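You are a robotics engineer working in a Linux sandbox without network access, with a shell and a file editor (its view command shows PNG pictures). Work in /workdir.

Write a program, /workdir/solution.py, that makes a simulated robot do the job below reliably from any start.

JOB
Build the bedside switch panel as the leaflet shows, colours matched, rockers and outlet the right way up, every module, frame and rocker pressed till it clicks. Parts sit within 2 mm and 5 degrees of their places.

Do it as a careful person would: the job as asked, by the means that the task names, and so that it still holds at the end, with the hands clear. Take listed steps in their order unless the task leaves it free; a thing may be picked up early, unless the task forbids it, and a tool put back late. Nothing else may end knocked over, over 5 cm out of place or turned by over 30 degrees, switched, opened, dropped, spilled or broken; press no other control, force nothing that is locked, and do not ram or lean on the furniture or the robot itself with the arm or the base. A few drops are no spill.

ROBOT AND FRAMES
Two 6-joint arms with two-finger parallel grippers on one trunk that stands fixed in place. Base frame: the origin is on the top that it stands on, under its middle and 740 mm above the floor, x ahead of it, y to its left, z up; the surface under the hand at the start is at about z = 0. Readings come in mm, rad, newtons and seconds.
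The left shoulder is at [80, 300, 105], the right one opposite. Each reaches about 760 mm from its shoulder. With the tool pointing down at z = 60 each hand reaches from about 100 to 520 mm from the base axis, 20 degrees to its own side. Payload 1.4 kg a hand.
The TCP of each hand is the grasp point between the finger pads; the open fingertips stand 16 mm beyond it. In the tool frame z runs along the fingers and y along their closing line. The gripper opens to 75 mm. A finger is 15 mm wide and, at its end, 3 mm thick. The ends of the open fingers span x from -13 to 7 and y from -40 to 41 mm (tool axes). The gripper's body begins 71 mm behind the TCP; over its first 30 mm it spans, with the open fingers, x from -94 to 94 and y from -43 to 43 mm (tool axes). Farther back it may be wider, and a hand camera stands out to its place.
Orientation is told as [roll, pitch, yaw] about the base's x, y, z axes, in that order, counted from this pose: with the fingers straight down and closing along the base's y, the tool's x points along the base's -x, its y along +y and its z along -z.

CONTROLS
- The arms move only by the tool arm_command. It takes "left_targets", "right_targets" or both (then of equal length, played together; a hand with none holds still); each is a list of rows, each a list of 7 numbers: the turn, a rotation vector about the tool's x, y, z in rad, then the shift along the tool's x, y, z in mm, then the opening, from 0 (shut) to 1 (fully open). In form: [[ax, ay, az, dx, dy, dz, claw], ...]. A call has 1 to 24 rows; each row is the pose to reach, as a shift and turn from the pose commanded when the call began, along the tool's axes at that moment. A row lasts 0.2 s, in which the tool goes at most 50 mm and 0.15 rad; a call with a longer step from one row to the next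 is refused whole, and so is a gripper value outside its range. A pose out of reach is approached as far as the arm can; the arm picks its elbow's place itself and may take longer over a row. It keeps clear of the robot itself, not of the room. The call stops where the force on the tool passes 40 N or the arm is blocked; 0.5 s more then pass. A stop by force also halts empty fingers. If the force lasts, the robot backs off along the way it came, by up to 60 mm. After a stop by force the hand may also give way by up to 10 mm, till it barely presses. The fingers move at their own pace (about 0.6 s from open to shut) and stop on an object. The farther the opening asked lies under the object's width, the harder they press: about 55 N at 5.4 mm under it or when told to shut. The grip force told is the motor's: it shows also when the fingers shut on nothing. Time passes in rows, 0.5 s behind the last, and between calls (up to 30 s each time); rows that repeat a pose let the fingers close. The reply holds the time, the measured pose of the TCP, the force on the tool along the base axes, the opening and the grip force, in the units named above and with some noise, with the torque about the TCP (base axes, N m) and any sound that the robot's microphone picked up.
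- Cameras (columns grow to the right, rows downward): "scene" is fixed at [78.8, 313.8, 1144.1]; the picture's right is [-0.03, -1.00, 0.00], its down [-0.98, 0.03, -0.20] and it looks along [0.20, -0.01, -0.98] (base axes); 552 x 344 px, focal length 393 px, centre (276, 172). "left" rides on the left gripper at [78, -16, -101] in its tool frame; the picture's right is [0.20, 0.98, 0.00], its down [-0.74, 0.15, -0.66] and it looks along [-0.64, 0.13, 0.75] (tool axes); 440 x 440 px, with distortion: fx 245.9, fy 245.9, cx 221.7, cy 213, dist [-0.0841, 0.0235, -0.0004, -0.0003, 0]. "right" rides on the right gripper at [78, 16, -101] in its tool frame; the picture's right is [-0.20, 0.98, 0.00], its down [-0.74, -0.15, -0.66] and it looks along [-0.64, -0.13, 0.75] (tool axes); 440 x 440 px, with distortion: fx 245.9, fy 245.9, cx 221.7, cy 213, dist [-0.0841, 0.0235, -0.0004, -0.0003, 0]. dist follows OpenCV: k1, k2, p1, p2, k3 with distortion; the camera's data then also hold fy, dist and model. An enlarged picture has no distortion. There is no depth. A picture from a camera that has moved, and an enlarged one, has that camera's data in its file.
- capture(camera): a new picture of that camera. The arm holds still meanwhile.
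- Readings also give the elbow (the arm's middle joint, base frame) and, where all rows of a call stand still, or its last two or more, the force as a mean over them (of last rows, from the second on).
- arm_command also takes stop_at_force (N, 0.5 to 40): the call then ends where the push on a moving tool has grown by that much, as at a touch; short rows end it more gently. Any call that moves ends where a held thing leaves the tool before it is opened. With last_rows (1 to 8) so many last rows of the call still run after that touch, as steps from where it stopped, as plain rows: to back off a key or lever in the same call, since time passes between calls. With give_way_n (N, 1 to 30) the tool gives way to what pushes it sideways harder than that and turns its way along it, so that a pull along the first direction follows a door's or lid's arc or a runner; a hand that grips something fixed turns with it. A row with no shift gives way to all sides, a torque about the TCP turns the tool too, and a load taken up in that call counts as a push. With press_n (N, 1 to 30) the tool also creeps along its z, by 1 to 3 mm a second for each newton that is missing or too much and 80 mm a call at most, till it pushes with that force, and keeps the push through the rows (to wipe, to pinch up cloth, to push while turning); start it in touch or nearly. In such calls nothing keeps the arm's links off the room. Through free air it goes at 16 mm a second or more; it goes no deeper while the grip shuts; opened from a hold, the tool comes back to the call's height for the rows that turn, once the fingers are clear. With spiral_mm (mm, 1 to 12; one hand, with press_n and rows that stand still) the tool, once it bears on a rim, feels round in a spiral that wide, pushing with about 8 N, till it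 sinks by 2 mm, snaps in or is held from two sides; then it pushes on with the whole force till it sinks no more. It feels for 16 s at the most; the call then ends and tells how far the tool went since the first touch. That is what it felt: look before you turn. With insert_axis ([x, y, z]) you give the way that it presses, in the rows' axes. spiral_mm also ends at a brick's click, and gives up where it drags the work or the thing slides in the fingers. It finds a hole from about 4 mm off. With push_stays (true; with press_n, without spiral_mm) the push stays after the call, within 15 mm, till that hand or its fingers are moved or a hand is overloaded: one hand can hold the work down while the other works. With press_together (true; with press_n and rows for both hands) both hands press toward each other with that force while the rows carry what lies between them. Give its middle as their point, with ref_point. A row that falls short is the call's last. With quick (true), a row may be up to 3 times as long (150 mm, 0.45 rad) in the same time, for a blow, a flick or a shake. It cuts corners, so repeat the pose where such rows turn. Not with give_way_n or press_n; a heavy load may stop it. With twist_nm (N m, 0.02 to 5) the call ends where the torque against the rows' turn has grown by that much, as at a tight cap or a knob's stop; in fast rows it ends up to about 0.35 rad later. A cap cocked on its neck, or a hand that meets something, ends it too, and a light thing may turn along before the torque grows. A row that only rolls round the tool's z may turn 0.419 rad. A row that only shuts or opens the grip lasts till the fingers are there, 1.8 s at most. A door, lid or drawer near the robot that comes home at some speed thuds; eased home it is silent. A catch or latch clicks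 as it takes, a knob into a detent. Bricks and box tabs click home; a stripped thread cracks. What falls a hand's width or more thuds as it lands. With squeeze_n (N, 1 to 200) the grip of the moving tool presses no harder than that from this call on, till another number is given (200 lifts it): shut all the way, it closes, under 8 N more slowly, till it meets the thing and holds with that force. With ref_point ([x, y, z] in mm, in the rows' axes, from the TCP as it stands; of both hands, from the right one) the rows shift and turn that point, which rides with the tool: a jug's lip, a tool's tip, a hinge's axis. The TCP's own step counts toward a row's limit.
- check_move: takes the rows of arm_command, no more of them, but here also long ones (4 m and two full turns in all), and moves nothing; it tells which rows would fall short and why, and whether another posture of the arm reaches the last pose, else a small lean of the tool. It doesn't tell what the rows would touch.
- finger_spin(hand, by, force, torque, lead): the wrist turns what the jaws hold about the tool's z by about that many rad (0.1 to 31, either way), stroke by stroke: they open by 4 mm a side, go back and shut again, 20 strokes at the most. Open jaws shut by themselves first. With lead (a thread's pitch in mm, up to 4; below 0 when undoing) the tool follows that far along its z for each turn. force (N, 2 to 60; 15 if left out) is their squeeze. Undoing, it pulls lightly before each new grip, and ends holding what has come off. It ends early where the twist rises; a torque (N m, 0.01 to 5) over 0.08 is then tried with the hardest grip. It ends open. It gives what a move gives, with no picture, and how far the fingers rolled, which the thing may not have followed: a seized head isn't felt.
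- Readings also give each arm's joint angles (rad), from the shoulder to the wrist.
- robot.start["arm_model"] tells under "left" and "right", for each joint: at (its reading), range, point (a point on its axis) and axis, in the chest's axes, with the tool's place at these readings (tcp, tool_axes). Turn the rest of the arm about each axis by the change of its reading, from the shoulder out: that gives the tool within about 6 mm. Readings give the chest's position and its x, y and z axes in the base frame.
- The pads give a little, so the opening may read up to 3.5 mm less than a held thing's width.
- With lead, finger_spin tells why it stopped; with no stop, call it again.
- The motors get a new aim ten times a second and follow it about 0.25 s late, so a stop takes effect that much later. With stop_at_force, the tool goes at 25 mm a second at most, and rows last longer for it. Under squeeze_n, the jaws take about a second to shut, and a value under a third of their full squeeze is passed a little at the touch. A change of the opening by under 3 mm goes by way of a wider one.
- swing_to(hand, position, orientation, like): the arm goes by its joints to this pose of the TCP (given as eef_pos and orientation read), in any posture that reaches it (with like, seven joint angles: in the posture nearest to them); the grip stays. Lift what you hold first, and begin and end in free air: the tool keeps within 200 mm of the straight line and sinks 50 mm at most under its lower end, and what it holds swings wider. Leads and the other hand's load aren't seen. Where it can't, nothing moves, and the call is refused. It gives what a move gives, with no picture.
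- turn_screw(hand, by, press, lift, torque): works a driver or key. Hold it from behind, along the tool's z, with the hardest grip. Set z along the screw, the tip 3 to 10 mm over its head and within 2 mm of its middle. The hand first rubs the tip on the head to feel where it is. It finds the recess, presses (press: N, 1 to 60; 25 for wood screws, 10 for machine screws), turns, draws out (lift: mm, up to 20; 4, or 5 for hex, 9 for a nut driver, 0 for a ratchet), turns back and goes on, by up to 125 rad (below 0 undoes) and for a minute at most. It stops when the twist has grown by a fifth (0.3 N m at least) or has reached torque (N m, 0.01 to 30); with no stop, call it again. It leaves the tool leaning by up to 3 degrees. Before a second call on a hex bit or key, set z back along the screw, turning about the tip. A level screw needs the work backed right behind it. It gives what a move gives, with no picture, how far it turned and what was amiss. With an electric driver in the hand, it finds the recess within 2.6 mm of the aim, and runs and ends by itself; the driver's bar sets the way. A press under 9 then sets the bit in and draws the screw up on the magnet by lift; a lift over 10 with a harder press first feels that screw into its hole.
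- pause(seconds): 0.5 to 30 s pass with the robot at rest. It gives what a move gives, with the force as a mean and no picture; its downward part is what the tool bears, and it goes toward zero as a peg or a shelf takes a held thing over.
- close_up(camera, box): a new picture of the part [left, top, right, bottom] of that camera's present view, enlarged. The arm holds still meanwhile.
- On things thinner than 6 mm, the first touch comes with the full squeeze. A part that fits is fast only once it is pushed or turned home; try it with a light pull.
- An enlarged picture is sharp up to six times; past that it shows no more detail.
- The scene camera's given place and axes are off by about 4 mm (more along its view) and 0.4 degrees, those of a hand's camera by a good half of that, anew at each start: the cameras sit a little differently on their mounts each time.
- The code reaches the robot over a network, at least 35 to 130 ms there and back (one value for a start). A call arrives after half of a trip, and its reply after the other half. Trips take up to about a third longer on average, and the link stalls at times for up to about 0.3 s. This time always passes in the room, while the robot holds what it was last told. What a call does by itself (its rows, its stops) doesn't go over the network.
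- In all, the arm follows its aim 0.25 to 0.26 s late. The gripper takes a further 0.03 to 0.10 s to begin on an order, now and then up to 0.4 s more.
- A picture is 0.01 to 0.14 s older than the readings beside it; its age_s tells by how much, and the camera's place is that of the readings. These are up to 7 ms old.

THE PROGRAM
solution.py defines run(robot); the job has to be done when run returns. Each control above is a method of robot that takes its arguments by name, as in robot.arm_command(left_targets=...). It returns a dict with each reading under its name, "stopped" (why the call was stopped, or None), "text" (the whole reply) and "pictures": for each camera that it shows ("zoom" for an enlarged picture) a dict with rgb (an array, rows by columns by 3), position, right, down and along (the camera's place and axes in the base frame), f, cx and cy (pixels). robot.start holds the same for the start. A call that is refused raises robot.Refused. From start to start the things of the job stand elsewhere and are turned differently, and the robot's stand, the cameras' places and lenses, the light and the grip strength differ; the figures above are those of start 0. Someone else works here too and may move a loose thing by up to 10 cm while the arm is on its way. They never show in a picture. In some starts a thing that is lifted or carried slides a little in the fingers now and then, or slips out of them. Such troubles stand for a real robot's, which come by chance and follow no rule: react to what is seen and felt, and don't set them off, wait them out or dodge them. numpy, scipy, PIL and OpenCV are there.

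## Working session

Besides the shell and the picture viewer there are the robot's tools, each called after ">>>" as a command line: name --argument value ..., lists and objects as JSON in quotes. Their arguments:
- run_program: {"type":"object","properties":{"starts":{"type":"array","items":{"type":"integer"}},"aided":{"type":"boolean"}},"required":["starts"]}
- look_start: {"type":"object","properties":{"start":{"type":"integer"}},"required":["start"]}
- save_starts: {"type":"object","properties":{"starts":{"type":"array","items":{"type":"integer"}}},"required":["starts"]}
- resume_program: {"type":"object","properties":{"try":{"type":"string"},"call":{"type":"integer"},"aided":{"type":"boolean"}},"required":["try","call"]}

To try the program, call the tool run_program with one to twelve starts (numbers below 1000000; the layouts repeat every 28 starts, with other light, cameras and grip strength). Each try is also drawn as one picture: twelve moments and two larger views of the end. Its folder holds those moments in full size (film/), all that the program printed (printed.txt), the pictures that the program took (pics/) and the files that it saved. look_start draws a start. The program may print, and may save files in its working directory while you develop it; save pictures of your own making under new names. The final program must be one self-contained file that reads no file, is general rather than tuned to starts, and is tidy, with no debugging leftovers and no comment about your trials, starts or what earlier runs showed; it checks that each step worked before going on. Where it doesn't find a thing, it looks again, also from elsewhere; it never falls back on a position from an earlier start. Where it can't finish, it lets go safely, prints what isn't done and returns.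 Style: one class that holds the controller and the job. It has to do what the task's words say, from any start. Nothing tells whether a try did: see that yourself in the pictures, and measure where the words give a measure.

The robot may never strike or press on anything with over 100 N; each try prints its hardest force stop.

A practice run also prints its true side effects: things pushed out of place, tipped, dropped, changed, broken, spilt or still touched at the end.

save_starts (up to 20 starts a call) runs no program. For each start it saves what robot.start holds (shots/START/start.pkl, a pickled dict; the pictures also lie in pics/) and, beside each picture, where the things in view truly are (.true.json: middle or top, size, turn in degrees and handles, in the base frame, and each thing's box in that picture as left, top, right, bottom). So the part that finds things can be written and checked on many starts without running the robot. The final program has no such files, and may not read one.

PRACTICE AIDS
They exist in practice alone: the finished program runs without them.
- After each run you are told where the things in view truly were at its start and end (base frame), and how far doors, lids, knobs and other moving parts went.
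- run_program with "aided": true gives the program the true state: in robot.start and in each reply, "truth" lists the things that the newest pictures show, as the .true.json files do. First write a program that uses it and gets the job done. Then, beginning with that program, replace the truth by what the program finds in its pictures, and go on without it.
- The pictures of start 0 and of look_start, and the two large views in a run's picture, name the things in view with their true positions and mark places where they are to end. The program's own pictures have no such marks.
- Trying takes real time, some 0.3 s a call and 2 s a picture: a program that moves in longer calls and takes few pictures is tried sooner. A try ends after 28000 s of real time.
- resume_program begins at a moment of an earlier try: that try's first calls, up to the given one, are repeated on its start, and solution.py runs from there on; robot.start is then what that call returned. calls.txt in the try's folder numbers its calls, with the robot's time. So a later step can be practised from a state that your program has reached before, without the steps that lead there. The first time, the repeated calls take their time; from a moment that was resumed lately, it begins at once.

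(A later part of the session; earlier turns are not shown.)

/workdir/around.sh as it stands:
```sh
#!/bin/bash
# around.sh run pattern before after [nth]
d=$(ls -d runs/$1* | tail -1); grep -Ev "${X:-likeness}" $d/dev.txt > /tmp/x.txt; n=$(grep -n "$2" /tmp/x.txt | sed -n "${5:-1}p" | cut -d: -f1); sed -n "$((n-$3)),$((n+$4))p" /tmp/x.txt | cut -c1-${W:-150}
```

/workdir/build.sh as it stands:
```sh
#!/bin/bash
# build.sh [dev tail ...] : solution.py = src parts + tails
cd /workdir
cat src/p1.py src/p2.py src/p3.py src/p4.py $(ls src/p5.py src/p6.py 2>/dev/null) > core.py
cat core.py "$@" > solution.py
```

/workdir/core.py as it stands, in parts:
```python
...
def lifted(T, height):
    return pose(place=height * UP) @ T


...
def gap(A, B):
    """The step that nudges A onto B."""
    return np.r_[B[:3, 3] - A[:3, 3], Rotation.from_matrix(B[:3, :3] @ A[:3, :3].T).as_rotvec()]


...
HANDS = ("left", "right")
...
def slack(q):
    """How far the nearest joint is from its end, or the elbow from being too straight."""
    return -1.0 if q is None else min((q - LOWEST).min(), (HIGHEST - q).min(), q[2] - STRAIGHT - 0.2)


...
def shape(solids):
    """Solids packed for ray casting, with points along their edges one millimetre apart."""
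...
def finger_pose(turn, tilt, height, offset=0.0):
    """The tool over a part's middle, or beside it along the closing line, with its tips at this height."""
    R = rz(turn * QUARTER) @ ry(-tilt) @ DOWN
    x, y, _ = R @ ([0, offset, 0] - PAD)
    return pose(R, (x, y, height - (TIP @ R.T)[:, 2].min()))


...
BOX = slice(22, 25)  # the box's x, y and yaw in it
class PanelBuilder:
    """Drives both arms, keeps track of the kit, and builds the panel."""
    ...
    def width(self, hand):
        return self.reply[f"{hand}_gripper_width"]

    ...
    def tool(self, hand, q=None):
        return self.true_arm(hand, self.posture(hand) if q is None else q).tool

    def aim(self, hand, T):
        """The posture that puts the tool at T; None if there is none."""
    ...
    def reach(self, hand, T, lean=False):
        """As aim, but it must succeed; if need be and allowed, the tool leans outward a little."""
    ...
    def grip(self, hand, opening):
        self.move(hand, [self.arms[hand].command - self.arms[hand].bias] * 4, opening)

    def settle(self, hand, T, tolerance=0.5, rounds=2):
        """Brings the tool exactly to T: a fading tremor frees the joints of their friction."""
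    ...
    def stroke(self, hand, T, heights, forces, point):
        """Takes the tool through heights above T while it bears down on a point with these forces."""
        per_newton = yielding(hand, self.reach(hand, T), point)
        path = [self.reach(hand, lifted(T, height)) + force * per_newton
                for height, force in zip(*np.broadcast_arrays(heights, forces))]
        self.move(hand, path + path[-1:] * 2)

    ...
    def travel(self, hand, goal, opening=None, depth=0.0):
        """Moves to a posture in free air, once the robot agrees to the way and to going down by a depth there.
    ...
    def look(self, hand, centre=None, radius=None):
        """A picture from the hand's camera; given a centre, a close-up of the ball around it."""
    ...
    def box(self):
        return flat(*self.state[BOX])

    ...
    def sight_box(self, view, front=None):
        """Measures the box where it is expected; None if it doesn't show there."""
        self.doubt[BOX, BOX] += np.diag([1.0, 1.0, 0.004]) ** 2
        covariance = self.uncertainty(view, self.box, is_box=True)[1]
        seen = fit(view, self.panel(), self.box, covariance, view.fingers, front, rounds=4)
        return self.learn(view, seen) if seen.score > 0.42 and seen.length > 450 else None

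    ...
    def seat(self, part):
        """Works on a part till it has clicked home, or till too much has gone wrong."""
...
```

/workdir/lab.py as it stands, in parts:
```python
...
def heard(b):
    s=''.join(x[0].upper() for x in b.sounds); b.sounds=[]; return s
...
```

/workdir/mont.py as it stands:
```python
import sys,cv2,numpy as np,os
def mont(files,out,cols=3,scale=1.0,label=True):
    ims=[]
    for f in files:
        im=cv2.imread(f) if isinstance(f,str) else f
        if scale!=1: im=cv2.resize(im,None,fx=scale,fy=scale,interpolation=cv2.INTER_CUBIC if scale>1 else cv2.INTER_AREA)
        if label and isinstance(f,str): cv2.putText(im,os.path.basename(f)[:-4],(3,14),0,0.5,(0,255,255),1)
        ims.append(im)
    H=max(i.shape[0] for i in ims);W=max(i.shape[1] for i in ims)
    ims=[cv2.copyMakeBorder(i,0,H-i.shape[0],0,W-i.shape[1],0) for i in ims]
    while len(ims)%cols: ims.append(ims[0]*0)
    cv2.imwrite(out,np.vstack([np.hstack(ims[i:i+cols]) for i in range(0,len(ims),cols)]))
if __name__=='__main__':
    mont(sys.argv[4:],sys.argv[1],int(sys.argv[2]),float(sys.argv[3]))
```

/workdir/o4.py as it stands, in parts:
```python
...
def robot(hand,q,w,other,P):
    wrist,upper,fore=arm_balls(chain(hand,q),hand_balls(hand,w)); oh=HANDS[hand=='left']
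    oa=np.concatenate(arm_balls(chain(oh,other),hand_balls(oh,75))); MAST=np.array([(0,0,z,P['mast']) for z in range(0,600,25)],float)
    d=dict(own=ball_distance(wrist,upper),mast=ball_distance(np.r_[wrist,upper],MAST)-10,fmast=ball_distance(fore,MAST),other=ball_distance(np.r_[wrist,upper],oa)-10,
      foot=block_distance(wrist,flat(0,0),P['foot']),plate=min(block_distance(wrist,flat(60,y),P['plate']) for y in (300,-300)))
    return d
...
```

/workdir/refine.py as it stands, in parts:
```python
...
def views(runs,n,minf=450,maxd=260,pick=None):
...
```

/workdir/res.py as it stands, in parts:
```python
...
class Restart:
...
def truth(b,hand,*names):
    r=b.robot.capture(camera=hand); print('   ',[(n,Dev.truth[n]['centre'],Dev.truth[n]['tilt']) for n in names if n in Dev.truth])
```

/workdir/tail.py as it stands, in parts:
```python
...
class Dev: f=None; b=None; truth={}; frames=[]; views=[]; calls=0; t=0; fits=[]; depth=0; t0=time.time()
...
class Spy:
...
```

```bash
cd /workdir; X='likeness|fit v|look v' W=170 ./around.sh 031_start77 'take grey module' 0 75; python3 - <<'E'
import pickle,glob,itertools
for r in ['031_start78','031_start72','031_start77','027_start78','027_start72','027_start77','027_start71','027_start74','027_start76']:
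    V=pickle.load(open(f'/workdir/runs/{r}/views.pkl','rb')) if glob.glob(f'/workdir/runs/{r}/views.pkl') else []
    for n in ('red module','blue module','grey module','outlet'):
        z=[v['truth'][n]['centre'][2] for v in V if n in v['seated']]
        print(r,n,[(k,len(list(g))) for k,g in itertools.groupby(z)],end='; ')
    print()
E
```

```text
  12    30 take grey module
  12    30   way left z [ 0.  0. -1.] y [-1.  0.  0.] at [ 0.  0. 42.] open 65 effort 0.0 rest 0.0
  15    39   travelled left [ 0.68  0.52 -0.19 -0.38  0.01 -0.67] [339. 556.  69.]
  16    39   recognise grey module 1.85 (336 546 -1 -87deg up 1.00) err 0.3 -8.8 2.8deg foot 0 tilt 0
  16    39   note grey module 1.85 (337 546 0 -87deg up 1.00) err 0.2 -8.6 2.8deg foot 0 tilt 0
  17    45   settled miss [0.4 0.3 0.5] [-0.1 -0.1 -0.1]
  18    47   stroke to h 0.0 F 0.8: at [0.9 0.  0.1] [-0.1 -0.1 -0.1] force [0.2, 0.2, 0.5] w 64.9
  19    49   grip 0 -> 43.8
  19    49   lose grey module [337.31 546.18  16.63]
  20    51   stroke to h 24.0 F 0.0: at [ 0.  -0.1 20.1] [-0.4  0.3 -0.1] force [0.2, -0.2, -0.9] w 43.8
  21    51   held off [ 0.7  0.4 -1. ] [-0.7  0.4 -0.2]
  21    51 deliver left
  21    51   insert left (43 0 28)
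  23    56     travelled left [-0.07 -0.1   0.41 -0.35 -0.    0.25] [272. 273. 108.]
  24    56     held off [ 0.  -0.  -0.7] [-0.1 -0.  -0.2]
  24    56     box (261 312 0 -83deg up 1.00) err 1.7 0.0 -0.7deg foot 0 tilt 0 errs [ 0.1 -0.5 -0.2  0.3 -0.8 -4.2  0.1  0.3] [ 0. -1. -3.]
  24    56     line_up left (43 0 28) (260 313 -0)
  25    62       settled miss [-0.2 -0.4 -0.7] [-0.1  0.1  0. ]
  26    62       held off [ 0.1 -0.1 -0.7] [ 0.1  0.  -0.2]
  27    68       settled miss [-0.  -0.2 -0. ] [-0.   0.  -0.1]
  28    68       held off [ 0.1 -0.  -0.8] [ 0.   0.  -0.2]
  30    79       settled miss [-0.3 -0.3 -0.3] [0.  0.2 0.1]
  31    79       held off [ 0.3  0.2 -0.5] [-0.1  0.  -0.2]
  33    90       settled miss [ 0.1 -0.3 -0.2] [-0.   0.1 -0. ]
  34    90       held off [ 0.4  0.  -0.7] [-0.1  0.1 -0.2]
  35    95     stroke to h 14.5 F 3.0: at [ 0.7 -0.2 11.2] [-0.1  0.2  0.3] force [0.0, 1.4, 0.3] w 43.8
  36    98     ! arm_command {'heard': 'snap'}
  36    98     stroke to h 0.0 F 24.0: at [ 0.8  0.1 -0. ] [-0.   0.3  0.1] force [0.9, -0.1, 23.2] w 43.8
  37   100     stroke to h 0.0 F 1.0: at [ 0.3 -0.3  1.2] [-0.3  0.2  0.1] force [1.3, 0.2, 1.3] w 43.8
  38   101     grip 52.3 -> 52.7
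  39   103     stroke to h 18.0 F 0.0: at [ 0.3 -0.  17.3] [-0.3  0.3  0.1] force [-0.5, -0.1, -1.8] w 52.7
  39   103 take frame 3
  39   103   way left z [ 0.  0. -1.] y [-0. -1.  0.] at [-0. 32. 22.] open 39 effort 0.0 rest 0.0
  42   109   travelled left [ 0.34  0.59 -0.2  -0.39  0.01 -0.87] [418. 461.  48.]
  43   109   recognise frame 3 2.02 (435 488 -1 144deg up 1.00) err 0.2 -0.5 -0.7deg foot 0 tilt 0
  43   109   note frame 3 2.02 (435 488 0 144deg up 1.00) err -0.2 -0.5 -0.7deg foot 0 tilt 0
  44   114   settled miss [ 0.7 -0.4 -0.2] [ 0. -0.  0.]
  45   116   stroke to h 0.0 F 0.8: at [ 1.2 -0.7  0.3] [-0.3 -0.1 -0. ] force [-0.3, -1.8, 1.0] w 38.7
  46   118   grip 0 -> 17.6
  46   118   lose frame 3 [435.24 487.51   5.37]
  47   120   stroke to h 24.0 F 0.0: at [-0.1 -0.2 20.3] [-0.4  0.3  0. ] force [-0.3, -0.4, -0.4] w 17.6
  48   120   held off [ 1.3 -0.1 -0.3] [-0.2  0.3 -0.1]
  48   120 deliver left
  48   120   insert left (43 0 52)
  51   128     travelled left [ 0.08 -0.13  0.47 -0.33  0.02  1.69] [299. 276. 103.]
  52   128     held off [ 1.7  0.2 -0. ] [-0.7  0.2 -0.1]
  52   128     box (260 313 0 -83deg up 1.00) err 1.0 0.7 -0.7deg foot 0 tilt 0 errs [-0.  -0.6 -0.4  0.5 -0.7 -4.2  0.1  0.3] [ 1. -1. -4.]
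  52   128     line_up left (43 0 52) (259 313 0)
  53   134       settled miss [ 0.1  0.4 -0.3] [0.2 0.2 0.2]
  54   134       held off [ 1.8 -0.1 -0.2] [-0.5  0.2 -0. ]
  55   139     stroke to h 2.0 F 3.0: at [0.7 0.5 1.5] [0.5 0.1 0.2] force [-0.8, -0.2, 2.2] w 17.6
  56   140     grip 26.1 -> 25.9
  57   142     stroke to h 18.0 F 0.0: at [-0.1 -0.4 17. ] [0.  0.1 0.3] force [-0.3, -0.1, -0.9] w 25.9
  57   142 press frame 3 22
  57   142   approach frame 3 (260 313 -0)
  59   148   settled miss [ 0.7 -0.6  0.1] [ 0.  -0.1  0. ]
  60   151   stroke to h 0.0 F 22.0: at [-3.2  2.2 -3.4] [ 0.9  0.9 -0.3] force [-0.5, -0.4, 18.3] w 62.3
  61   153   stroke to h 16.0 F 0.0: at [ 0.1 -0.4 15.2] [-0.2  0.2 -0. ] force [-0.5, -0.5, -0.4] w 62.7
  61   153 press frame 3 30
  61   153   approach frame 3 (260 313 0)
  62   154   inspect left frame 3
  63   154     box (259 313 0 -83deg up 1.00) err 0.4 0.7 -0.7deg foot 0 tilt 0 errs [-0.  -0.6 -0.4  0.5 -0.7 -4.1  0.1  0.3] [ 1. -1. -4.]
  63   154     recognise frame 3 1.85 (265 270 52 -83deg up 1.00) err 0.1 0.2 -0.6deg foot 52 tilt 0
  63   154     note frame 3 1.85 None
  63   154 press frame 3 30
  63   154   approach frame 3 (259 313 0)
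  65   161   settled miss [ 0.4 -1.   1. ] [-0.  -0.  -0.1]
  66   164   stroke to h 0.0 F 30.0: at [-4.6  3.8 -5.4] [ 1.3  1.3 -0.3] force [-1.5, -1.6, 24.1] w 62.6
  67   166   stroke to h 16.0 F 0.0: at [ 0.1 -1.  15.9] [-0.1 -0.   0.2] force [-1.8, 0.7, 0.4] w 62.8
  67   166 press frame 3 30
  67   166   approach frame 3 (259 313 0)
  68   167   inspect left frame 3
  69   167     box (260 313 0 -83deg up 1.00) err 0.5 0.7 -0.7deg foot 0 tilt 0 errs [-0.  -0.6 -0.4  0.6 -0.7 -4.1  0.1  0.3] [ 1. -1. -4.]
  69   167     recognise frame 3 1.85 (266 270 52 -82deg up 1.00) err -0.1 0.2 -0.4deg foot 52 tilt 0
  69   167     note frame 3 1.85 (266 270 52 -82deg up 1.00) err -0.1 0.2 -0.4deg foot 52 tilt 0
  69   167 take frame 3
031_start78 red module []; 031_start78 blue module []; 031_start78 grey module []; 031_start78 outlet []; 
031_start72 red module []; 031_start72 blue module []; 031_start72 grey module []; 031_start72 outlet []; 
031_start77 red module []; 031_start77 blue module []; 031_start77 grey module []; 031_start77 outlet []; 
027_start78 red module [(46.0, 265)]; 027_start78 blue module [(46.0, 252)]; 027_start78 grey module [(46.0, 75), (66.0, 1), (70.0, 1), (69.0, 4), (46.0, 4), (62.0, 1), (448.0, 26), (22.0, 129)]; 027_start78 outlet [(46.0, 224)]; 
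027_start72 red module [(46.0, 84)]; 027_start72 blue module [(46.0, 67)]; 027_start72 grey module [(46.0, 53)]; 027_start72 outlet [(46.0, 47)]; 
027_start77 red module [(46.0, 71)]; 027_start77 blue module [(46.0, 61)]; 027_start77 grey module [(46.0, 50)]; 027_start77 outlet [(46.0, 44)]; 
027_start71 red module [(46.0, 85)]; 027_start71 blue module [(47.0, 63), (46.0, 11)]; 027_start71 grey module [(46.0, 66)]; 027_start71 outlet [(46.0, 56)]; 
027_start74 red module [(47.0, 72), (46.0, 34)]; 027_start74 blue module [(46.0, 92)]; 027_start74 grey module [(46.0, 79)]; 027_start74 outlet [(46.0, 73)]; 
027_start76 red module [(46.0, 95)]; 027_start76 blue module [(46.0, 85)]; 027_start76 grey module [(46.0, 68)]; 027_start76 outlet [(46.0, 58)]; 
```

```bash
cd /workdir && for s in 78 72 77; do echo == $s; grep -E "heard|take|F 22|F 30|F 24|F 3.0" runs/031_start$s/dev.txt | cut -c1-125 | head -22; done
```

```text
== 78
   7    12 take grey module
  30    72     stroke to h 14.5 F 3.0: at [ 0.8 -0.  10.2] [ 0.2  0.3 -0.1] force [0.0, -1.0, 0.2] w 43.6
  31    75     ! arm_command {'heard': 'snap'}
  31    75     stroke to h 0.0 F 24.0: at [-0.1  0.4 -3.4] [ 0.5  0.  -0.1] force [-0.2, 0.0, 22.5] w 43.6
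  34    80 take frame 3
  52   130     stroke to h 2.0 F 3.0: at [-0.5 -0.1  1. ] [ 0.1  0.4 -0.1] force [-0.1, -1.3, 1.7] w 17.7
  57   142   stroke to h 0.0 F 22.0: at [-1.4 -1.5 -3.8] [-0.1  0.4  0.1] force [-0.8, 0.6, 19.2] w 62.4
  63   156   stroke to h 0.0 F 30.0: at [-2.6 -0.2 -5.3] [0.4 0.8 0.1] force [-1.8, 2.0, 27.0] w 62.6
  66   159 take frame 3
  74   194 take frame 3
  82   225 take frame 3
  89   254   ! arm_command {'heard': 'pop'}
 105   299     ! arm_command {'heard': 'snap'}
 105   299     stroke to h 2.0 F 3.0: at [-0.1 -0.1 -0.5] [-0.2  0.2 -0. ] force [-0.3, -0.3, 1.1] w 17.4
 110   312   stroke to h 0.0 F 22.0: at [-1.2  1.3 -2. ] [ 0.4  0.5 -0. ] force [0.4, 1.0, 21.5] w 62.6
 111   314 take grey rocker
== 72
  12    28 take grey module
  33    89     stroke to h 14.5 F 3.0: at [-0.4 -0.8 12.6] [-0.1  0.2  0.1] force [-0.1, 0.2, -0.3] w 43.6
  34    93     ! arm_command {'heard': 'snap'}
  34    93     stroke to h 0.0 F 24.0: at [-0.7 -1.8 -1.7] [-0.4  0.2 -0.1] force [1.4, -0.3, 21.6] w 43.6
  37    97 take frame 3
  57   148     stroke to h 2.0 F 3.0: at [ 0.8 -0.7  1.5] [-0.1 -0.1  0.1] force [0.2, -1.2, 0.9] w 17.8
  62   161   stroke to h 0.0 F 22.0: at [ 2.   0.2 -1.5] [ 0.2 -0.2  0.1] force [-0.4, 0.5, 20.5] w 63.0
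  68   174   stroke to h 0.0 F 30.0: at [ 2.5 -0.  -2.4] [ 0.1 -0.1 -0.1] force [-0.4, -0.6, 27.1] w 63.0
  71   177 take frame 3
  78   203   ! arm_command {'stopped': 'stopped in row 3 (left hand): the held thing left the tool; the commanded pose is now
  78   203 take frame 3
  87   233   ! arm_command {'stopped': 'stopped in row 5 (left hand): the held thing left the tool; the commanded pose is now
  93   239 take frame 3
 107   289     stroke to h -3.0 F 3.0: at [-1.1 -1.7  4.3] [ 0.   0.6 -0. ] force [-0.7, -0.6, 9.9] w 17.9
 109   292 take frame 3
 129   344     ! arm_command {'heard': 'snap'}
 129   344     stroke to h 2.0 F 3.0: at [ 0.6 -0.7 11.1] [-0.3 -0.9  0.2] force [0.8, -1.2, 10.6] w 17.7
 134   357   stroke to h 0.0 F 22.0: at [-0.7 -1.3  7.1] [-0.3  0.1 -0.1] force [2.4, -1.7, 29.6] w 62.4
 135   359 take grey rocker
== 77
  12    30 take grey module
  35    95     stroke to h 14.5 F 3.0: at [ 0.7 -0.2 11.2] [-0.1  0.2  0.3] force [0.0, 1.4, 0.3] w 43.8
  36    98     ! arm_command {'heard': 'snap'}
  36    98     stroke to h 0.0 F 24.0: at [ 0.8  0.1 -0. ] [-0.   0.3  0.1] force [0.9, -0.1, 23.2] w 43.8
  39   103 take frame 3
  55   139     stroke to h 2.0 F 3.0: at [0.7 0.5 1.5] [0.5 0.1 0.2] force [-0.8, -0.2, 2.2] w 17.6
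  60   151   stroke to h 0.0 F 22.0: at [-3.2  2.2 -3.4] [ 0.9  0.9 -0.3] force [-0.5, -0.4, 18.3] w 62.3
  66   164   stroke to h 0.0 F 30.0: at [-4.6  3.8 -5.4] [ 1.3  1.3 -0.3] force [-1.5, -1.6, 24.1] w 62.6
  69   167 take frame 3
  77   201   ! arm_command {'heard': 'pop, snap'}
  78   203 take frame 3
  87   235   ! arm_command {'stopped': 'stopped in row 6 (left hand): the held thing left the tool; the commanded pose is now
  98   245 take frame 3
 108   277 take frame 3
 115   304   ! arm_command {'heard': 'snap'}
 116   305 take frame 3
 124   328 take frame 3
 134   361 take frame 3
 140   383 take frame 3
 149   412   ! arm_command {'stopped': 'stopped in row 5 (left hand): the held thing left the tool; the commanded pose is now
 158   418 take frame 3
 169   464   ! arm_command {'heard': 'snap'}
```

```bash
cd /workdir && ls runs/031_start78/pics | head -8; ls runs/031_start78/pics | wc -l; grep -E "heard|take " runs/027_start71/dev.txt | cut -c1-70 | tr '\n' '|' | sed 's/  */ /g; s/! arm_command//g'; echo; python3 - <<'E'
import pickle,glob,itertools
for r,n in [('027_start71','blue module'),('027_start74','red module')]:
    V=pickle.load(open(f'/workdir/runs/{r}/views.pkl','rb'))
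    print([(k,[x['call'] for x in g][0]) for k,g in itertools.groupby(V,key=lambda v:(v['truth'].get(n,{}).get('centre',[0,0,0])[2],tuple(v['truth'].get(n,{}).get('foot_top_z',()))))])
E
```

```text
000_left.json
000_left.png
000_right.json
000_right.png
000_scene.json
000_scene.png
006_zoom.json
006_zoom.png
70
 44 90 take red module| 65 142  {'heard': 'snap'}| 68 146 take green module| 95 215  {'heard': 'snap'}| 96 217 take blue module| 115 263  {'heard': 'snap'}| 118 268 take yellow module| 136 311  {'heard': 'snap'}| 139 316 take grey module| 157 362  {'heard': 'snap'}| 160 366 take outlet| 176 406 take outlet| 203 483  {'heard': 'snap'}| 206 487 take frame 1| 231 556  {'heard': 'snap'}| 232 558 take frame 2| 254 609  {'heard': 'snap'}| 255 611 take frame 3| 278 668  {'heard': 'snap'}| 279 670 take frame 4| 308 749  {'heard': 'snap'}| 309 751 take red rocker| 326 789 take red rocker| 351 854  {'heard': 'snap'}| 352 856 take green rocker| 385 947  {'heard': 'snap'}| 391 962 take blue rocker| 406 992 take blue rocker| 433 1063  {'heard': 'snap'}| 434 1065 take yellow rocker| 452 1106  {'heard': 'snap'}| 458 1120 take grey rocker| 472 1150 take grey rocker| 494 1200  {'heard': 'snap'}|
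[((18.0, (0.0, 36.0)), 5), ((41.0, (23.0, 59.0)), 105), ((86.0, (68.0, 104.0)), 108), ((74.0, (56.0, 92.0)), 110), ((74.0, (56.0, 93.0)), 113), ((47.0, (29.0, 65.0)), 123), ((47.0, (28.0, 65.0)), 143), ((46.0, (28.0, 64.0)), 439)]
[((18.0, (0.0, 36.0)), 5), ((40.0, (21.0, 58.0)), 52), ((87.0, (69.0, 105.0)), 55), ((74.0, (55.0, 92.0)), 58), ((74.0, (56.0, 93.0)), 61), ((47.0, (28.0, 65.0)), 73), ((46.0, (28.0, 65.0)), 412)]
```

View /workdir/start0/pics/000_scene.png

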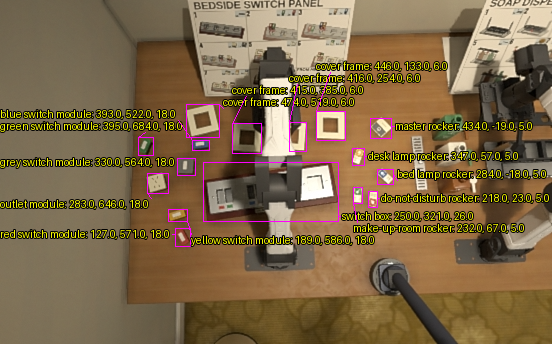

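```bash
cd /workdir && for s in 78 72; do echo == $s;  X='likeness|fit v|look v|approach|settled|  box|recognise|way ' W=140 ./around.sh 031_start$s 'take frame 3' 0 42 2; done
```

```text
== 78
  66   159 take frame 3
  69   181   travelled left [-1.14  0.34 -0.05 -0.36  0.43  1.88] [251. -31.  97.]
  70   181   note frame 3 1.44 (287 -32 52 -91deg up 1.00) err -2.1 0.8 -1.5deg foot 52 tilt 0
  72   190   stroke to h 0.0 F 0.8: at [-1.2  0.9  2. ] [0.1 0.1 0. ] force [0.0, 0.3, 2.1] w 62.7
  73   191   grip 0 -> 0.0
  74   194   grip 63 -> 63.1
  74   194   raised RuntimeError('the fingers missed it')
  74   194 take frame 3
  76   215   travelled left [ 0.   -0.45 -0.7  -0.12  0.    0.  ] [221. 302. 474.]
  79   223   travelled right [-0.07 -0.21  0.17 -0.09  0.86 -1.83] [ 306. -164.  287.]
  80   223   mount [-0.75 -1.41  0.43]
  81   225   grip 0 -> 0.0
  82   225 take frame 3
  85   244   travelled right [ 0.73  0.55 -0.36 -0.21  0.22  0.29] [324. -36. 101.]
  86   244   note frame 3 1.92 (291 -32 51 -93deg up 1.00) err 2.3 1.0 -1.0deg foot 52 tilt 0
  88   253   stroke to h 0.0 F 0.8: at [ 0.   0.3 -0.3] [ 0.1 -0.  -0.1] force [0.6, -0.1, 0.2] w 54.1
  89   254   ! arm_command {'heard': 'pop'}
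  89   254   grip 0 -> 24.9
  89   254   lose frame 3 [291.35 -32.02  57.18]
  90   256   stroke to h 24.0 F 0.0: at [-1.  -0.2  4.5] [-0.9  0.5  4.3] force [-2.8, -2.3, -6.7] w 24.2
  91   256   raised RuntimeError("it doesn't show in the hand")
  91   256 deliver right
  91   256   insert right (43 0 52)
  93   260     travelled right [ 0.82  0.37 -0.13 -0.39  0.12  0.78] [321. -35. 101.]
  94   260     held off [ 5.6 -2.7  2.7] [ 2.5 -5.3 -0.1]
  94   260     line_up right (43 0 52) (294 11 0)
  97   272       held off [ 5.7 -2.5  2.5] [ 2.6 -5.1 -0.1]
  99   278       held off [ 5.8 -2.9  2.7] [ 2.6 -5.1 -0.1]
 102   289       held off [ 5.8 -2.9  2.6] [ 2.6 -5.2 -0.1]
 104   294       held off [ 5.8 -2.8  2.7] [ 2.5 -5.1 -0.1]
 105   299     ! arm_command {'heard': 'snap'}
 105   299     stroke to h 2.0 F 3.0: at [-0.1 -0.1 -0.5] [-0.2  0.2 -0. ] force [-0.3, -0.3, 1.1] w 17.4
 106   301     grip 33.4 -> 33.4
 107   303     stroke to h 18.0 F 0.0: at [ 0.8 -1.5 16.4] [-0.4 -0.1  0.1] force [0.7, 0.5, 0.4] w 33.4
 107   303 press frame 3 22
 110   312   stroke to h 0.0 F 22.0: at [-1.2  1.3 -2. ] [ 0.4  0.5 -0. ] force [0.4, 1.0, 21.5] w 62.6
 111   314   stroke to h 16.0 F 0.0: at [-0.7 -0.7 13.9] [-0.   0.2 -0.1] force [-0.2, 0.1, 0.0] w 62.6
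 111   314 take grey rocker
 115   323   travelled right [-0.02  0.6  -0.22 -0.4  -0.01 -0.66] [ 447. -281.   47.]
 116   323   note grey rocker 2.19 (444 -282 0 144deg up 1.00) err -2.2 -1.3 0.9deg foot 0 tilt 0
 118   330   stroke to h 0.0 F 0.8: at [ 0.3 -0.2  0.9] [-0.1 -0.1  0.1] force [-0.4, -0.7, 0.7] w 63.6
 119   332   grip 0 -> 43.5
 119   332   lose grey rocker [ 444.96 -283.73    1.72]
== 72
  71   177 take frame 3
  74   193   travelled left [-0.24 -0.53  0.76 -0.55  0.24  1.01] [250. 257.  98.]
  75   193   note frame 3 1.63 (286 259 52 -87deg up 1.00) err -1.2 -0.8 -0.8deg foot 52 tilt 0
  77   201   stroke to h 0.0 F 0.8: at [-0.9  0.6  1.1] [0.1 0.2 0. ] force [-0.5, -0.9, 1.9] w 63.0
  78   203   ! arm_command {'stopped': 'stopped in row 3 (left hand): the held thing left the tool; the commanded pose is now the measured o
  78   203   raised RuntimeError('left arm: stopped in row 3 (left hand): the held thing left the tool; the commanded pose is now the measur
  78   203 take frame 3
  78   203   resync left
  82   222   travelled left [-0.15  0.2   0.14 -0.21 -0.19 -0.88] [320. 263. 101.]
  83   222   note frame 3 1.91 (288 262 52 -91deg up 1.00) err 0.1 1.5 -0.9deg foot 52 tilt 0
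  85   230   stroke to h 0.0 F 0.8: at [ 1.5 -0.1  0.7] [ 0.2 -0.2  0.2] force [-0.4, 0.3, -0.2] w 54.4
  86   231   grip 0 -> 25.1
  86   231   lose frame 3 [288.13 261.55  57.8 ]
  87   233   ! arm_command {'stopped': 'stopped in row 5 (left hand): the held thing left the tool; the commanded pose is now the measured o
  87   233   raised RuntimeError('left arm: stopped in row 5 (left hand): the held thing left the tool; the commanded pose is now the measur
  87   233 lose frame 3 [329.93 263.47  30.  ]
  87   233 search frame 3
  87   233   resync left
  90   239   travelled left [-1.28 -0.21  0.17 -0.09  0.86 -1.83] [273. 120. 286.]
  91   239   scan v18
  92   239   hunt v18 frame 3 [329.93 263.47  30.  ] 150
  93   239   note frame 3 2.02 (458 231 0 -170deg up 1.00) err -0.7 -5.8 -0.5deg foot 0 tilt 0
  93   239 take frame 3
  97   265   travelled left [-0.02  0.31  0.25 -0.72 -0.14  1.23] [425. 228.  49.]
  98   265   note frame 3 1.84 (461 236 0 -171deg up 1.00) err 1.6 -0.8 -0.5deg foot 0 tilt 0
 100   273   stroke to h 0.0 F 0.8: at [-0.2  0.7  0.2] [ 0.5  0.2 -0. ] force [0.0, 0.3, 0.2] w 54.2
 101   274   grip 0 -> 18.1
 101   274   lose frame 3 [460.56 236.12   6.18]
 102   276   stroke to h 24.0 F 0.0: at [-1.   0.2 20.9] [ 0.4  0.6 -0. ] force [0.8, -0.1, -1.5] w 18.1
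 103   276   held off [3.9 1.6 3.8] [-7.4  7.  -1.2]
 103   276 deliver left
 103   276   free_spot left .
 103   276   put_down left (135 644 -0) (135 644 -0)
 106   286     travelled left [ 1.51  0.08  0.51 -0.71 -0.07  1.6 ] [132. 611.  47.]
 107   289     stroke to h -3.0 F 3.0: at [-1.1 -1.7  4.3] [ 0.   0.6 -0. ] force [-0.7, -0.6, 9.9] w 17.9
 108   290     stroke to h 0.0 F 0.5: at [0.1 0.2 1.1] [-0.  -0.1 -0. ] force [1.1, -1.7, -0.5] w 17.9
 109   292     grip 36.1 -> 35.6
 109   292 take frame 3
 112   296   travelled left [ 1.46  0.2   0.36 -0.53  0.    1.66] [134. 612.  48.]
 113   296   note frame 3 1.90 (131 642 0 -90deg up 1.00) err -5.5 6.2 -0.8deg foot 0 tilt 0
 115   304   stroke to h 0.0 F 0.8: at [0.  0.  0.5] [-0.2  0.  -0.1] force [0.2, -2.3, 0.9] w 38.9
 116   306   grip 0 -> 17.7
 116   306   lose frame 3 [135.3  641.72  12.42]
```

```bash
cd /workdir && ls runs | head -30 | tr '\n' ' '; for r in runs/012* runs/013*; do echo == $r; tail -22 $r/solution.py | cut -c1-200; grep -n "heard" $r/printed.txt | cut -c1-200; done; grep -h RESULT runs/025*/dev.txt | grep False
```

```text
004_start27 005_start27 006_start27 007_start27 008_start27 009_start27 010_start27 011_start27 012_start27 013_start27 014_start4 015_start27 016_start28 016_start29 016_start31 016_start34 017_start28 018_start28 019_start28 020_start28 020_start30 020_start55 021_start27 022_start32 022_start33 022_start35 022_start36 022_start41 022_start46 022_start48 == runs/012_start27
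    for f in (5,10,15,20,25):
        if push(d,h,T,[0,0,-f],C,3): break
    push(d,h,T,[0,0,0],C,3); measure(d,h,B,A,m,held,S)
    d.line(h,d.cmd[h][0],hold=3,claw=relclaw); push(d,h,up(T,25),[0,0,0],C,4)
    check(d,h,B,S,m,scene,'seated')
    T=B@S@grip(top+15.5,yaw=0 if (inv(B)@T)[1,1]>0 else np.pi); settle(d,h,up(T,14),1,claw=pressw/75); push(d,h,T,[0,0,0],C,7)
    for f in (10,20,30): push(d,h,T,[0,0,-f],C,3)
    push(d,h,T,[0,0,0],C,3); push(d,h,up(T,25),[0,0,0],C,4); check(d,h,B,S,m,scene,'pressed')
    scene+=moved(sol,S)
def run(robot):
  d=X(robot); h='left'
  try:
    d.swing('right',[250,-420,150],rz(-.5)@R0)
    d.swing(h,[380,300,125],R0)
    B=at(306,-7,-88); scene=[]
    for name,P,slot in (('blue',at(446,266,137-180),-54.4),('yellow',at(220,335,35),-31.6)):
        print('==',name); job(d,h,B,scene,module(name,0),P,grip(41.5),pose(None,[slot,0,28]),24,.9,.72,25,31,32)
    print('== frame'); job(d,h,B,scene,frame(),at(437,68,-90),grip(21.5,y=32.5),pose(None,[-43,0,52]),12,.5,.33,6,63,12)
    play(d,h,[qof(h,grip(130,x=300,y=300))]); h='right'
    for name,P,slot in (('yellow',at(312,-250,-127),-31.6),('blue',at(174,-236,120),-54.4)):
        print('==',name); job(d,h,B,scene,rocker(name,0),P,grip(20.5,yaw=np.pi),pose(None,[slot,0,60]),4,.85,.7,5,24,10)
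  finally: d.save()
19:  ! None ['heard: snap']
50:  ! None ['heard: snap']
== runs/013_start27
    T=B@S@inv(held); settle(d,h,up(T,entry+3)); C=(B@S)[:3,3]
    push(d,h,up(T,entry-4),[0,0,0],C,8); push(d,h,T,[0,0,-1],C,8); measure(d,h,B,A,m,held,S)
    for f in (5,10,15,20,25):
        if push(d,h,T,[0,0,-f],C,3): break
    push(d,h,T,[0,0,0],C,3); measure(d,h,B,A,m,held,S)
    d.line(h,d.cmd[h][0],hold=3,claw=relclaw); push(d,h,up(T,25),[0,0,0],C,4)
    check(d,h,B,S,m,scene,'seated')
    T=B@S@grip(top+15.5,yaw=0 if (inv(B)@T)[1,1]>0 else np.pi); settle(d,h,up(T,14),1,claw=pressw/75); push(d,h,T,[0,0,0],C,7)
    for f in (10,20,30): push(d,h,T,[0,0,-f],C,3)
    push(d,h,T,[0,0,0],C,3); push(d,h,up(T,25),[0,0,0],C,4); check(d,h,B,S,m,scene,'pressed')
    scene+=moved(sol,S)
def run(robot):
  d=X(robot); h='left'
  try:
    d.swing(h,[300,50,120],rz(-1.55)@R0)
    B=at(306,-7,-88); scene=[]
    for name,slot in (('blue',-54.4),('yellow',-31.6)): scene+=moved(module(name,0),pose(None,[slot,0,28]))
    print('== frame'); job(d,h,B,scene,frame(),at(437,68,-90),grip(21.5,y=-32.5),pose(None,[-43,0,52]),12,.5,.33,6,63,12)
    play(d,h,[qof(h,grip(130,x=300,y=300))]); h='right'; d.swing(h,[300,-300,130],R0)
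    for name,P,slot in (('yellow',at(312,-250,-127),-31.6),('blue',at(174,-236,120),-54.4)):
        print('==',name); job(d,h,B,scene,rocker(name,0),P,grip(20.5,yaw=np.pi),pose(None,[slot,0,60]),4,.85,.7,5,24,10)
  finally: d.save()
28:  ! None ['heard: snap']
63:  ! None ['heard: snap']
99:  ! None ['heard: snap']
 203   470 RESULT blue module False
 897  2172 RESULT outlet False
1115  2612 RESULT frame 1 False
1350  3107 RESULT frame 2 False
1429  3240 RESULT frame 3 False
1466  3317 RESULT frame 4 False
1498  3347 RESULT red rocker False
1528  3376 RESULT green rocker False
1559  3409 RESULT blue rocker False
1589  3443 RESULT yellow rocker False
1619  3480 RESULT grey rocker False
 514  1211 RESULT red rocker False
 471  1149 RESULT blue rocker False
```

```bash
cd /workdir && grep -E "look v|heard" runs/031_start77/dev.txt | sed -n 8,22p | cut -c1-60; grep -E "^ *(78|87) .*!" runs/031_start72/dev.txt | cut -c150-420; python3 mont.py v/o.png 3 0.8 runs/031_start77/view010.png runs/031_start77/view012.png runs/031_start77/view013.png
```

```text
  28    68       look v7 left f 433
  31    79       look v8 left f 433
  34    90       look v9 left f 433
  36    98     ! arm_command {'heard': 'snap'}
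  43   109   look v10 left f 429
  48   120   look v11 left f 331
  52   128     look v12 left f 331
  54   134       look v13 left f 333
  63   154     look v14 left f 361
  69   167     look v15 left f 361
  74   191   look v16 left f 426
  77   201   ! arm_command {'heard': 'pop, snap'}
  83   224   look v17 left f 405
  87   235   ! arm_command {'stopped': 'stopped in row 6 (le
  93   245   look v18 left f 246
rd': 'pop, snap', 'stopped in row 3 (left hand)': 'the held thing left the tool; the commanded pose is now the measured one'}
rd': 'pop', 'stopped in row 5 (left hand)': 'the held thing left the tool; the commanded pose is now the measured one'}
```

View /workdir/v/o.png

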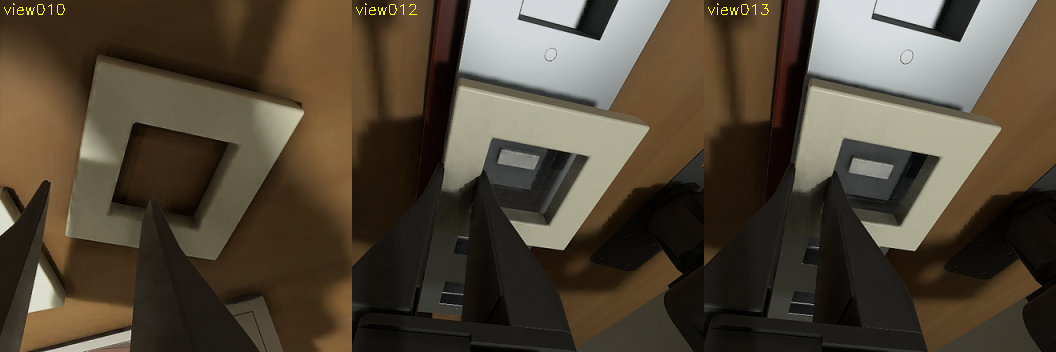

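```bash
cd /workdir && cat >> lab.py <<'E'
def from_truth(robot,h,seated=()):
    """A builder at a resumed moment: the box from truth, refined by a look."""
    Dev.f=open('dev.txt','w'); b=PanelBuilder(Spy(Restart(robot))); b.active=h
    b.robot.capture(camera='scene'); b.robot.capture(camera=h)
    t=Dev.truth['box']; b.state[BOX]=*t['centre'][:2],np.radians(t['yaw']); b.box_found=True; b.doubt[BOX,BOX]=np.diag([1,1,.01])**2
    for p in b.parts: p.seated=p.name in seated
    for a in HANDS: b.arms[a].opening=b.width(a); b.arms[a].parked=a!=h
    b.limits=Record(left=b.box[1,3]+380,right=b.box[1,3]-380,far=520)
    return b,{p.name:p for p in b.parts}
def full(b,h,*names):
    b.robot.close_up(camera=h,box=[120,150,320,350])
    return [(n,Dev.truth[n]['centre'],Dev.truth[n]['foot_top_z'],Dev.truth[n]['tilt']) for n in names]+[(f['centre'],f['foot_top_z']) for f in Dev.frames if f['centre'][2]>30]
def pull_nub(b,h,P):
    part=P['grey module']; box=None
    for k in range(3):
        b.travel(h,b.reach(h,lifted(b.box@part.seat@finger_pose(0,0,33),30)),26); box=b.sight_box(b.look(h,(b.box@part.seat)[:3,3],100)); print('box',box is not None)
    T=min((box@part.seat@finger_pose(t,0,32.3) for t in (1,3)),key=lambda T:-slack(b.aim(h,T))); c=(box@part.seat)[:3,3]
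    b.travel(h,b.reach(h,lifted(T,30)),26); box=b.sight_box(b.look(h,c,100)); T=min((box@part.seat@finger_pose(t,0,32.3) for t in (1,3)),key=lambda T:-slack(b.aim(h,T)))
    b.settle(h,lifted(T,12)); b.stroke(h,T,np.linspace(10,0,7),1.5,c); b.grip(h,0); print('nub',b.width(h),heard(b),full(b,h,'grey module'))
    for F in (1,2,4,6,8,11,14,18,22):
        b.stroke(h,T,[0],-F,c); s=heard(b); z=gap(T,b.tool(h))[2]; print('   pull',F,'z %.1f'%z,b.reply[h+'_contact_force'][2],s)
        if s or z>6: break
    print(full(b,h,'grey module'))
    for F in (0,2,3,4,5,6,8,10,12,15,18,22):
        b.stroke(h,T,[0],F,c); s=heard(b); z=gap(T,b.tool(h))[2]; print('   push',F,'z %.1f'%z,b.reply[h+'_contact_force'][2],s)
        if s: break
    b.stroke(h,T,[0],1,c); print(heard(b),full(b,h,'grey module'))
E
sed -n '/^class Restart/,/__getattr__/p' res.py >> lab.py
cat > x6.py <<'E'
def run(robot):
    b,P=from_truth(robot,'left',('grey module','frame 3')); print(full(b,'left','grey module'))
    pull_nub(b,'left',P)
E
./build.sh tail.py lab.py x6.py
```

```text
(no output)
```

>>> resume_program --try "031_start77" --call 67 --aided true

```text
start 77: the program crashed; ended at 179 s after 17 calls; force stops 0; side effects: none; picture: runs/032_start77/film.png
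truly, at the start (base frame, mm): switch box middle [259.0, 312.0, 26.0], turned -82.0 degrees; red switch module middle [105.0, 504.0, 18.0], turned 65.0 degrees; do-not-disturb rocker middle [382.0, -18.0, 5.0], turned -117.0 degrees; green switch module middle [393.0, 686.0, 18.0], turned -172.0 degrees; make-up-room rocker middle [161.0, 80.0, 5.0], turned 75.0 degrees; blue switch module middle [422.0, 590.0, 18.0], turned 78.0 degrees; bed lamp rocker middle [251.0, -36.0, 5.0], turned 59.0 degrees; yellow switch module middle [177.0, 571.0, 18.0], turned -134.0 degrees; desk lamp rocker middle [277.0, 74.0, 5.0], turned -51.0 degrees; grey switch module middle [337.0, 555.0, 18.0], turned -90.0 degrees; master rocker middle [467.0, 17.0, 5.0], turned -55.0 degrees; outlet module middle [270.0, 579.0, 18.0], turned -113.0 degrees; cover frame middle [435.0, 488.0, 6.0], turned 145.0 degrees; cover frame middle [449.0, 367.0, 6.0], turned -96.0 degrees; cover frame middle [464.0, 256.0, 6.0], turned -83.0 degrees; cover frame middle [475.0, 133.0, 6.0], turned -91.0 degrees
truly, at the end (base frame, mm): switch box middle [259.0, 312.0, 26.0], turned -82.0 degrees; red switch module middle [105.0, 504.0, 18.0], turned 65.0 degrees; do-not-disturb rocker middle [382.0, -18.0, 5.0], turned -117.0 degrees; green switch module middle [393.0, 686.0, 18.0], turned -172.0 degrees; make-up-room rocker middle [161.0, 80.0, 5.0], turned 75.0 degrees; blue switch module middle [422.0, 590.0, 18.0], turned 78.0 degrees; bed lamp rocker middle [251.0, -36.0, 5.0], turned 59.0 degrees; yellow switch module middle [177.0, 571.0, 18.0], turned -134.0 degrees; desk lamp rocker middle [277.0, 74.0, 5.0], turned -51.0 degrees; grey switch module middle [175.0, 263.0, 23.0], turned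 -82.0 degrees; master rocker middle [467.0, 17.0, 5.0], turned -55.0 degrees; outlet module middle [270.0, 579.0, 18.0], turned -113.0 degrees; cover frame middle [179.0, 264.0, 18.0], turned -82.0 degrees; cover frame middle [449.0, 367.0, 6.0], turned -96.0 degrees; cover frame middle [464.0, 256.0, 6.0], turned -83.0 degrees; cover frame middle [475.0, 133.0, 6.0], turned -91.0 degrees
[('grey module', [175.0, 263.0, 23.0], [-4.0, 49.0], 153)]
box False
box False
box False
Traceback (most recent call last):
  File "solution.py", line 1800, in run
    pull_nub(b,'left',P)
    ~~~~~~~~^^^^^^^^^^^^
  File "solution.py", line 1781, in pull_nub
    T=min((box@part.seat@finger_pose(t,0,32.3) for t in (1,3)),key=lambda T:-slack(b.aim(h,T))); c=(box@part.seat)[:3,3]
  File "solution.py", line 1781, in <genexpr>
    T=min((box@part.seat@finger_pose(t,0,32.3) for t in (1,3)),key=lambda T:-slack(b.aim(h,T))); c=(box@part.seat)[:3,3]
           ~~~^~~~~~~~~~
ValueError: matmul: Input operand 0 does not have enough dimensions (has 0, gufunc core with signature (n?,k),(k,m?)->(n?,m?) requires 1)
```

View /workdir/runs/032_start77/film.png

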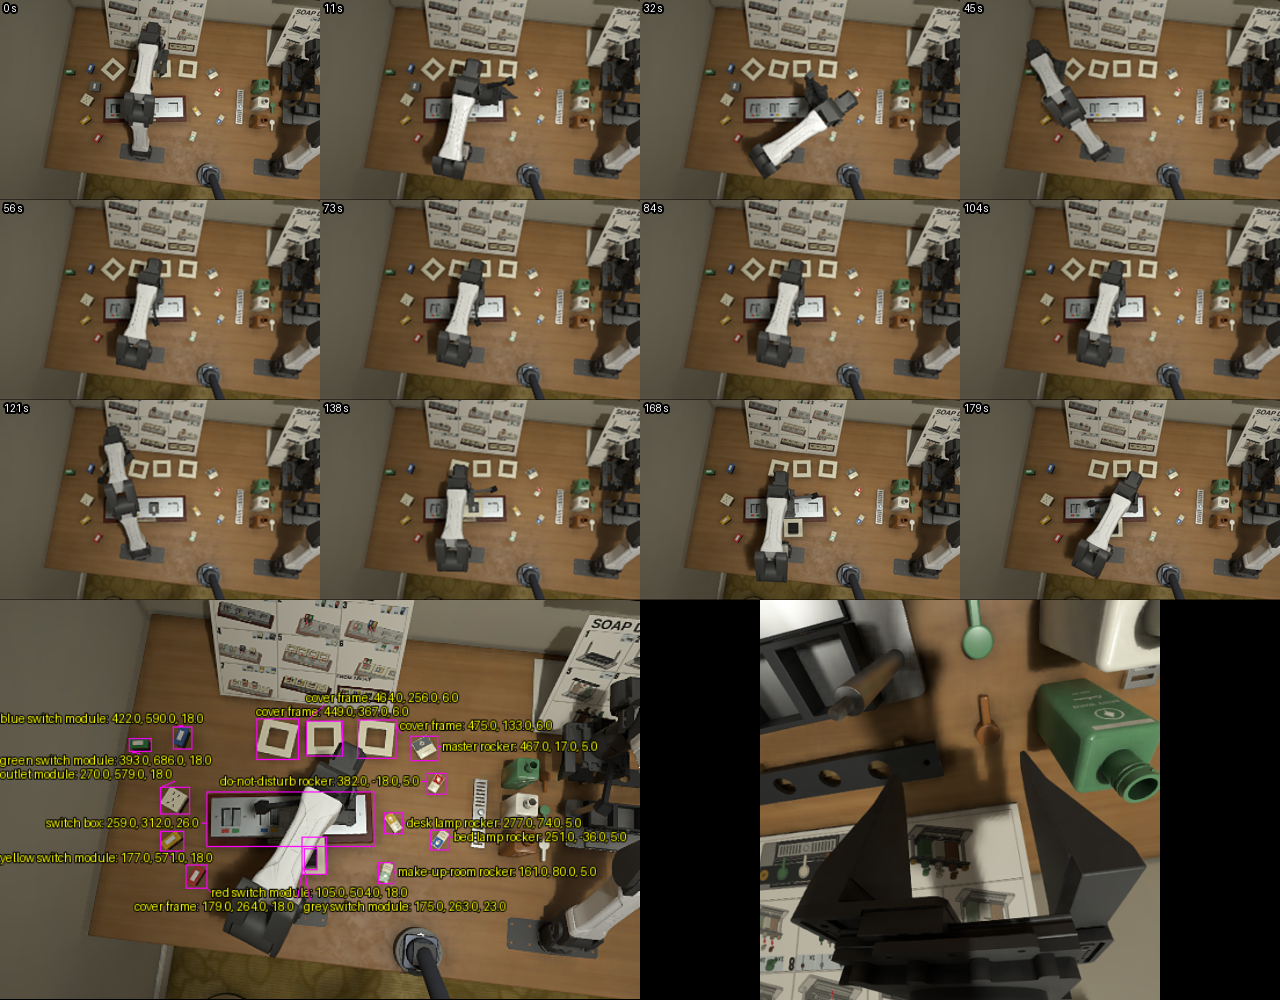

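```bash
cd /workdir && cat runs/032_start77/calls.txt | tail -22 | tr '\n' '|'; echo; sed -n '28,70p' runs/031_start77/calls.txt | tr '\n' '|'; echo; cat runs/032_start77/dev.txt | head -20 | cut -c1-200; ls runs/032_start77/film
```

```text
63 154.1 s close_up|64 155.8 s arm_command|65 160.9 s arm_command|66 164.1 s arm_command|67 166.1 s arm_command|68 166.2 s capture|69 166.2 s capture|70 167.9 s capture|71 167.9 s capture|72 168.0 s close_up|73 168.8 s swing_to|74 168.9 s check_move|75 169.7 s arm_command|76 175.1 s arm_command|77 176.0 s arm_command|78 176.1 s close_up|79 176.6 s check_move|80 177.7 s arm_command|81 177.8 s close_up|82 178.2 s check_move|83 179.4 s arm_command|84 179.4 s close_up|
28 67.8 s close_up|29 73.6 s arm_command|30 78.8 s arm_command|31 78.9 s close_up|32 84.8 s arm_command|33 90.0 s arm_command|34 90.0 s close_up|35 94.7 s arm_command|36 98.3 s arm_command|37 99.9 s arm_command|38 101.4 s arm_command|39 103.0 s arm_command|40 103.8 s check_move|41 104.8 s arm_command|42 108.6 s arm_command|43 108.6 s close_up|44 114.0 s arm_command|45 116.4 s arm_command|46 118.0 s arm_command|47 119.8 s arm_command|48 119.8 s close_up|49 121.0 s check_move|50 126.5 s arm_command|51 128.0 s arm_command|52 128.1 s close_up|53 133.8 s arm_command|54 133.9 s close_up|55 138.7 s arm_command|56 140.2 s arm_command|57 141.8 s arm_command|58 142.7 s arm_command|59 147.9 s arm_command|60 151.1 s arm_command|61 153.1 s arm_command|62 154.0 s arm_command|63 154.0 s close_up|64 155.7 s arm_command|65 160.9 s arm_command|66 164.1 s arm_command|67 166.1 s arm_command|68 167.0 s arm_command|69 167.0 s close_up|70 180.3 s check_move|
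   3     0 resync left
   8   176 travelled left [-0.34 -0.17  0.49 -0.31 -0.   -1.09] [264. 269. 106.]
   9   176 look v0 left f 403
   9   176 fit v0 n12352 score 0.31 len 1676 step [-8.4  7.   3.2] [0.6 0.5 3.5]
  11   178 travelled left [-0.34 -0.17  0.49 -0.31 -0.   -1.09] [265. 269. 106.]
  12   178 look v1 left f 403
  12   178 fit v1 n12352 score 0.30 len 1661 step [-8.7  7.2  2.8] [0.1 0.4 3.4]
  14   179 travelled left [-0.34 -0.17  0.49 -0.31 -0.   -1.09] [265. 269. 106.]
  15   179 look v2 left f 403
  15   179 fit v2 n12352 score 0.30 len 1675 step [-8.6  6.6  3.2] [0.7 0.7 3.3]
00_0s.png
01_11s.png
02_32s.png
03_45s.png
04_56s.png
05_73s.png
06_84s.png
07_104s.png
08_121s.png
09_138s.png
10_168s.png
11_179s.png
```

```bash
cd /workdir && python3 - <<'E'
import cv2,numpy as np,glob
fs=['runs/032_start77/film/08_121s.png','runs/032_start77/film/09_138s.png','runs/032_start77/film/10_168s.png']
im=[cv2.imread(f) for f in fs]; print(im[0].shape)
h,w=im[0].shape[:2]
out=np.hstack([cv2.resize(i[int(.4*h):int(.8*h),int(.3*w):int(.62*w)],None,fx=2.2*552/w,fy=2.2*552/w,interpolation=cv2.INTER_CUBIC) for i in im])
cv2.imwrite('v/o.png',out)
E
ls runs/032_start77/pics | tr '\n' ' '
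```

```text
(400, 640, 3)
092_left.json 092_left.png 093_right.json 093_right.png 094_scene.json 094_scene.png 095_left.json 095_left.png 096_zoom.json 096_zoom.png 102_zoom.json 102_zoom.png 106_zoom.json 106_zoom.png 109_zoom.json 109_zoom.png 
```

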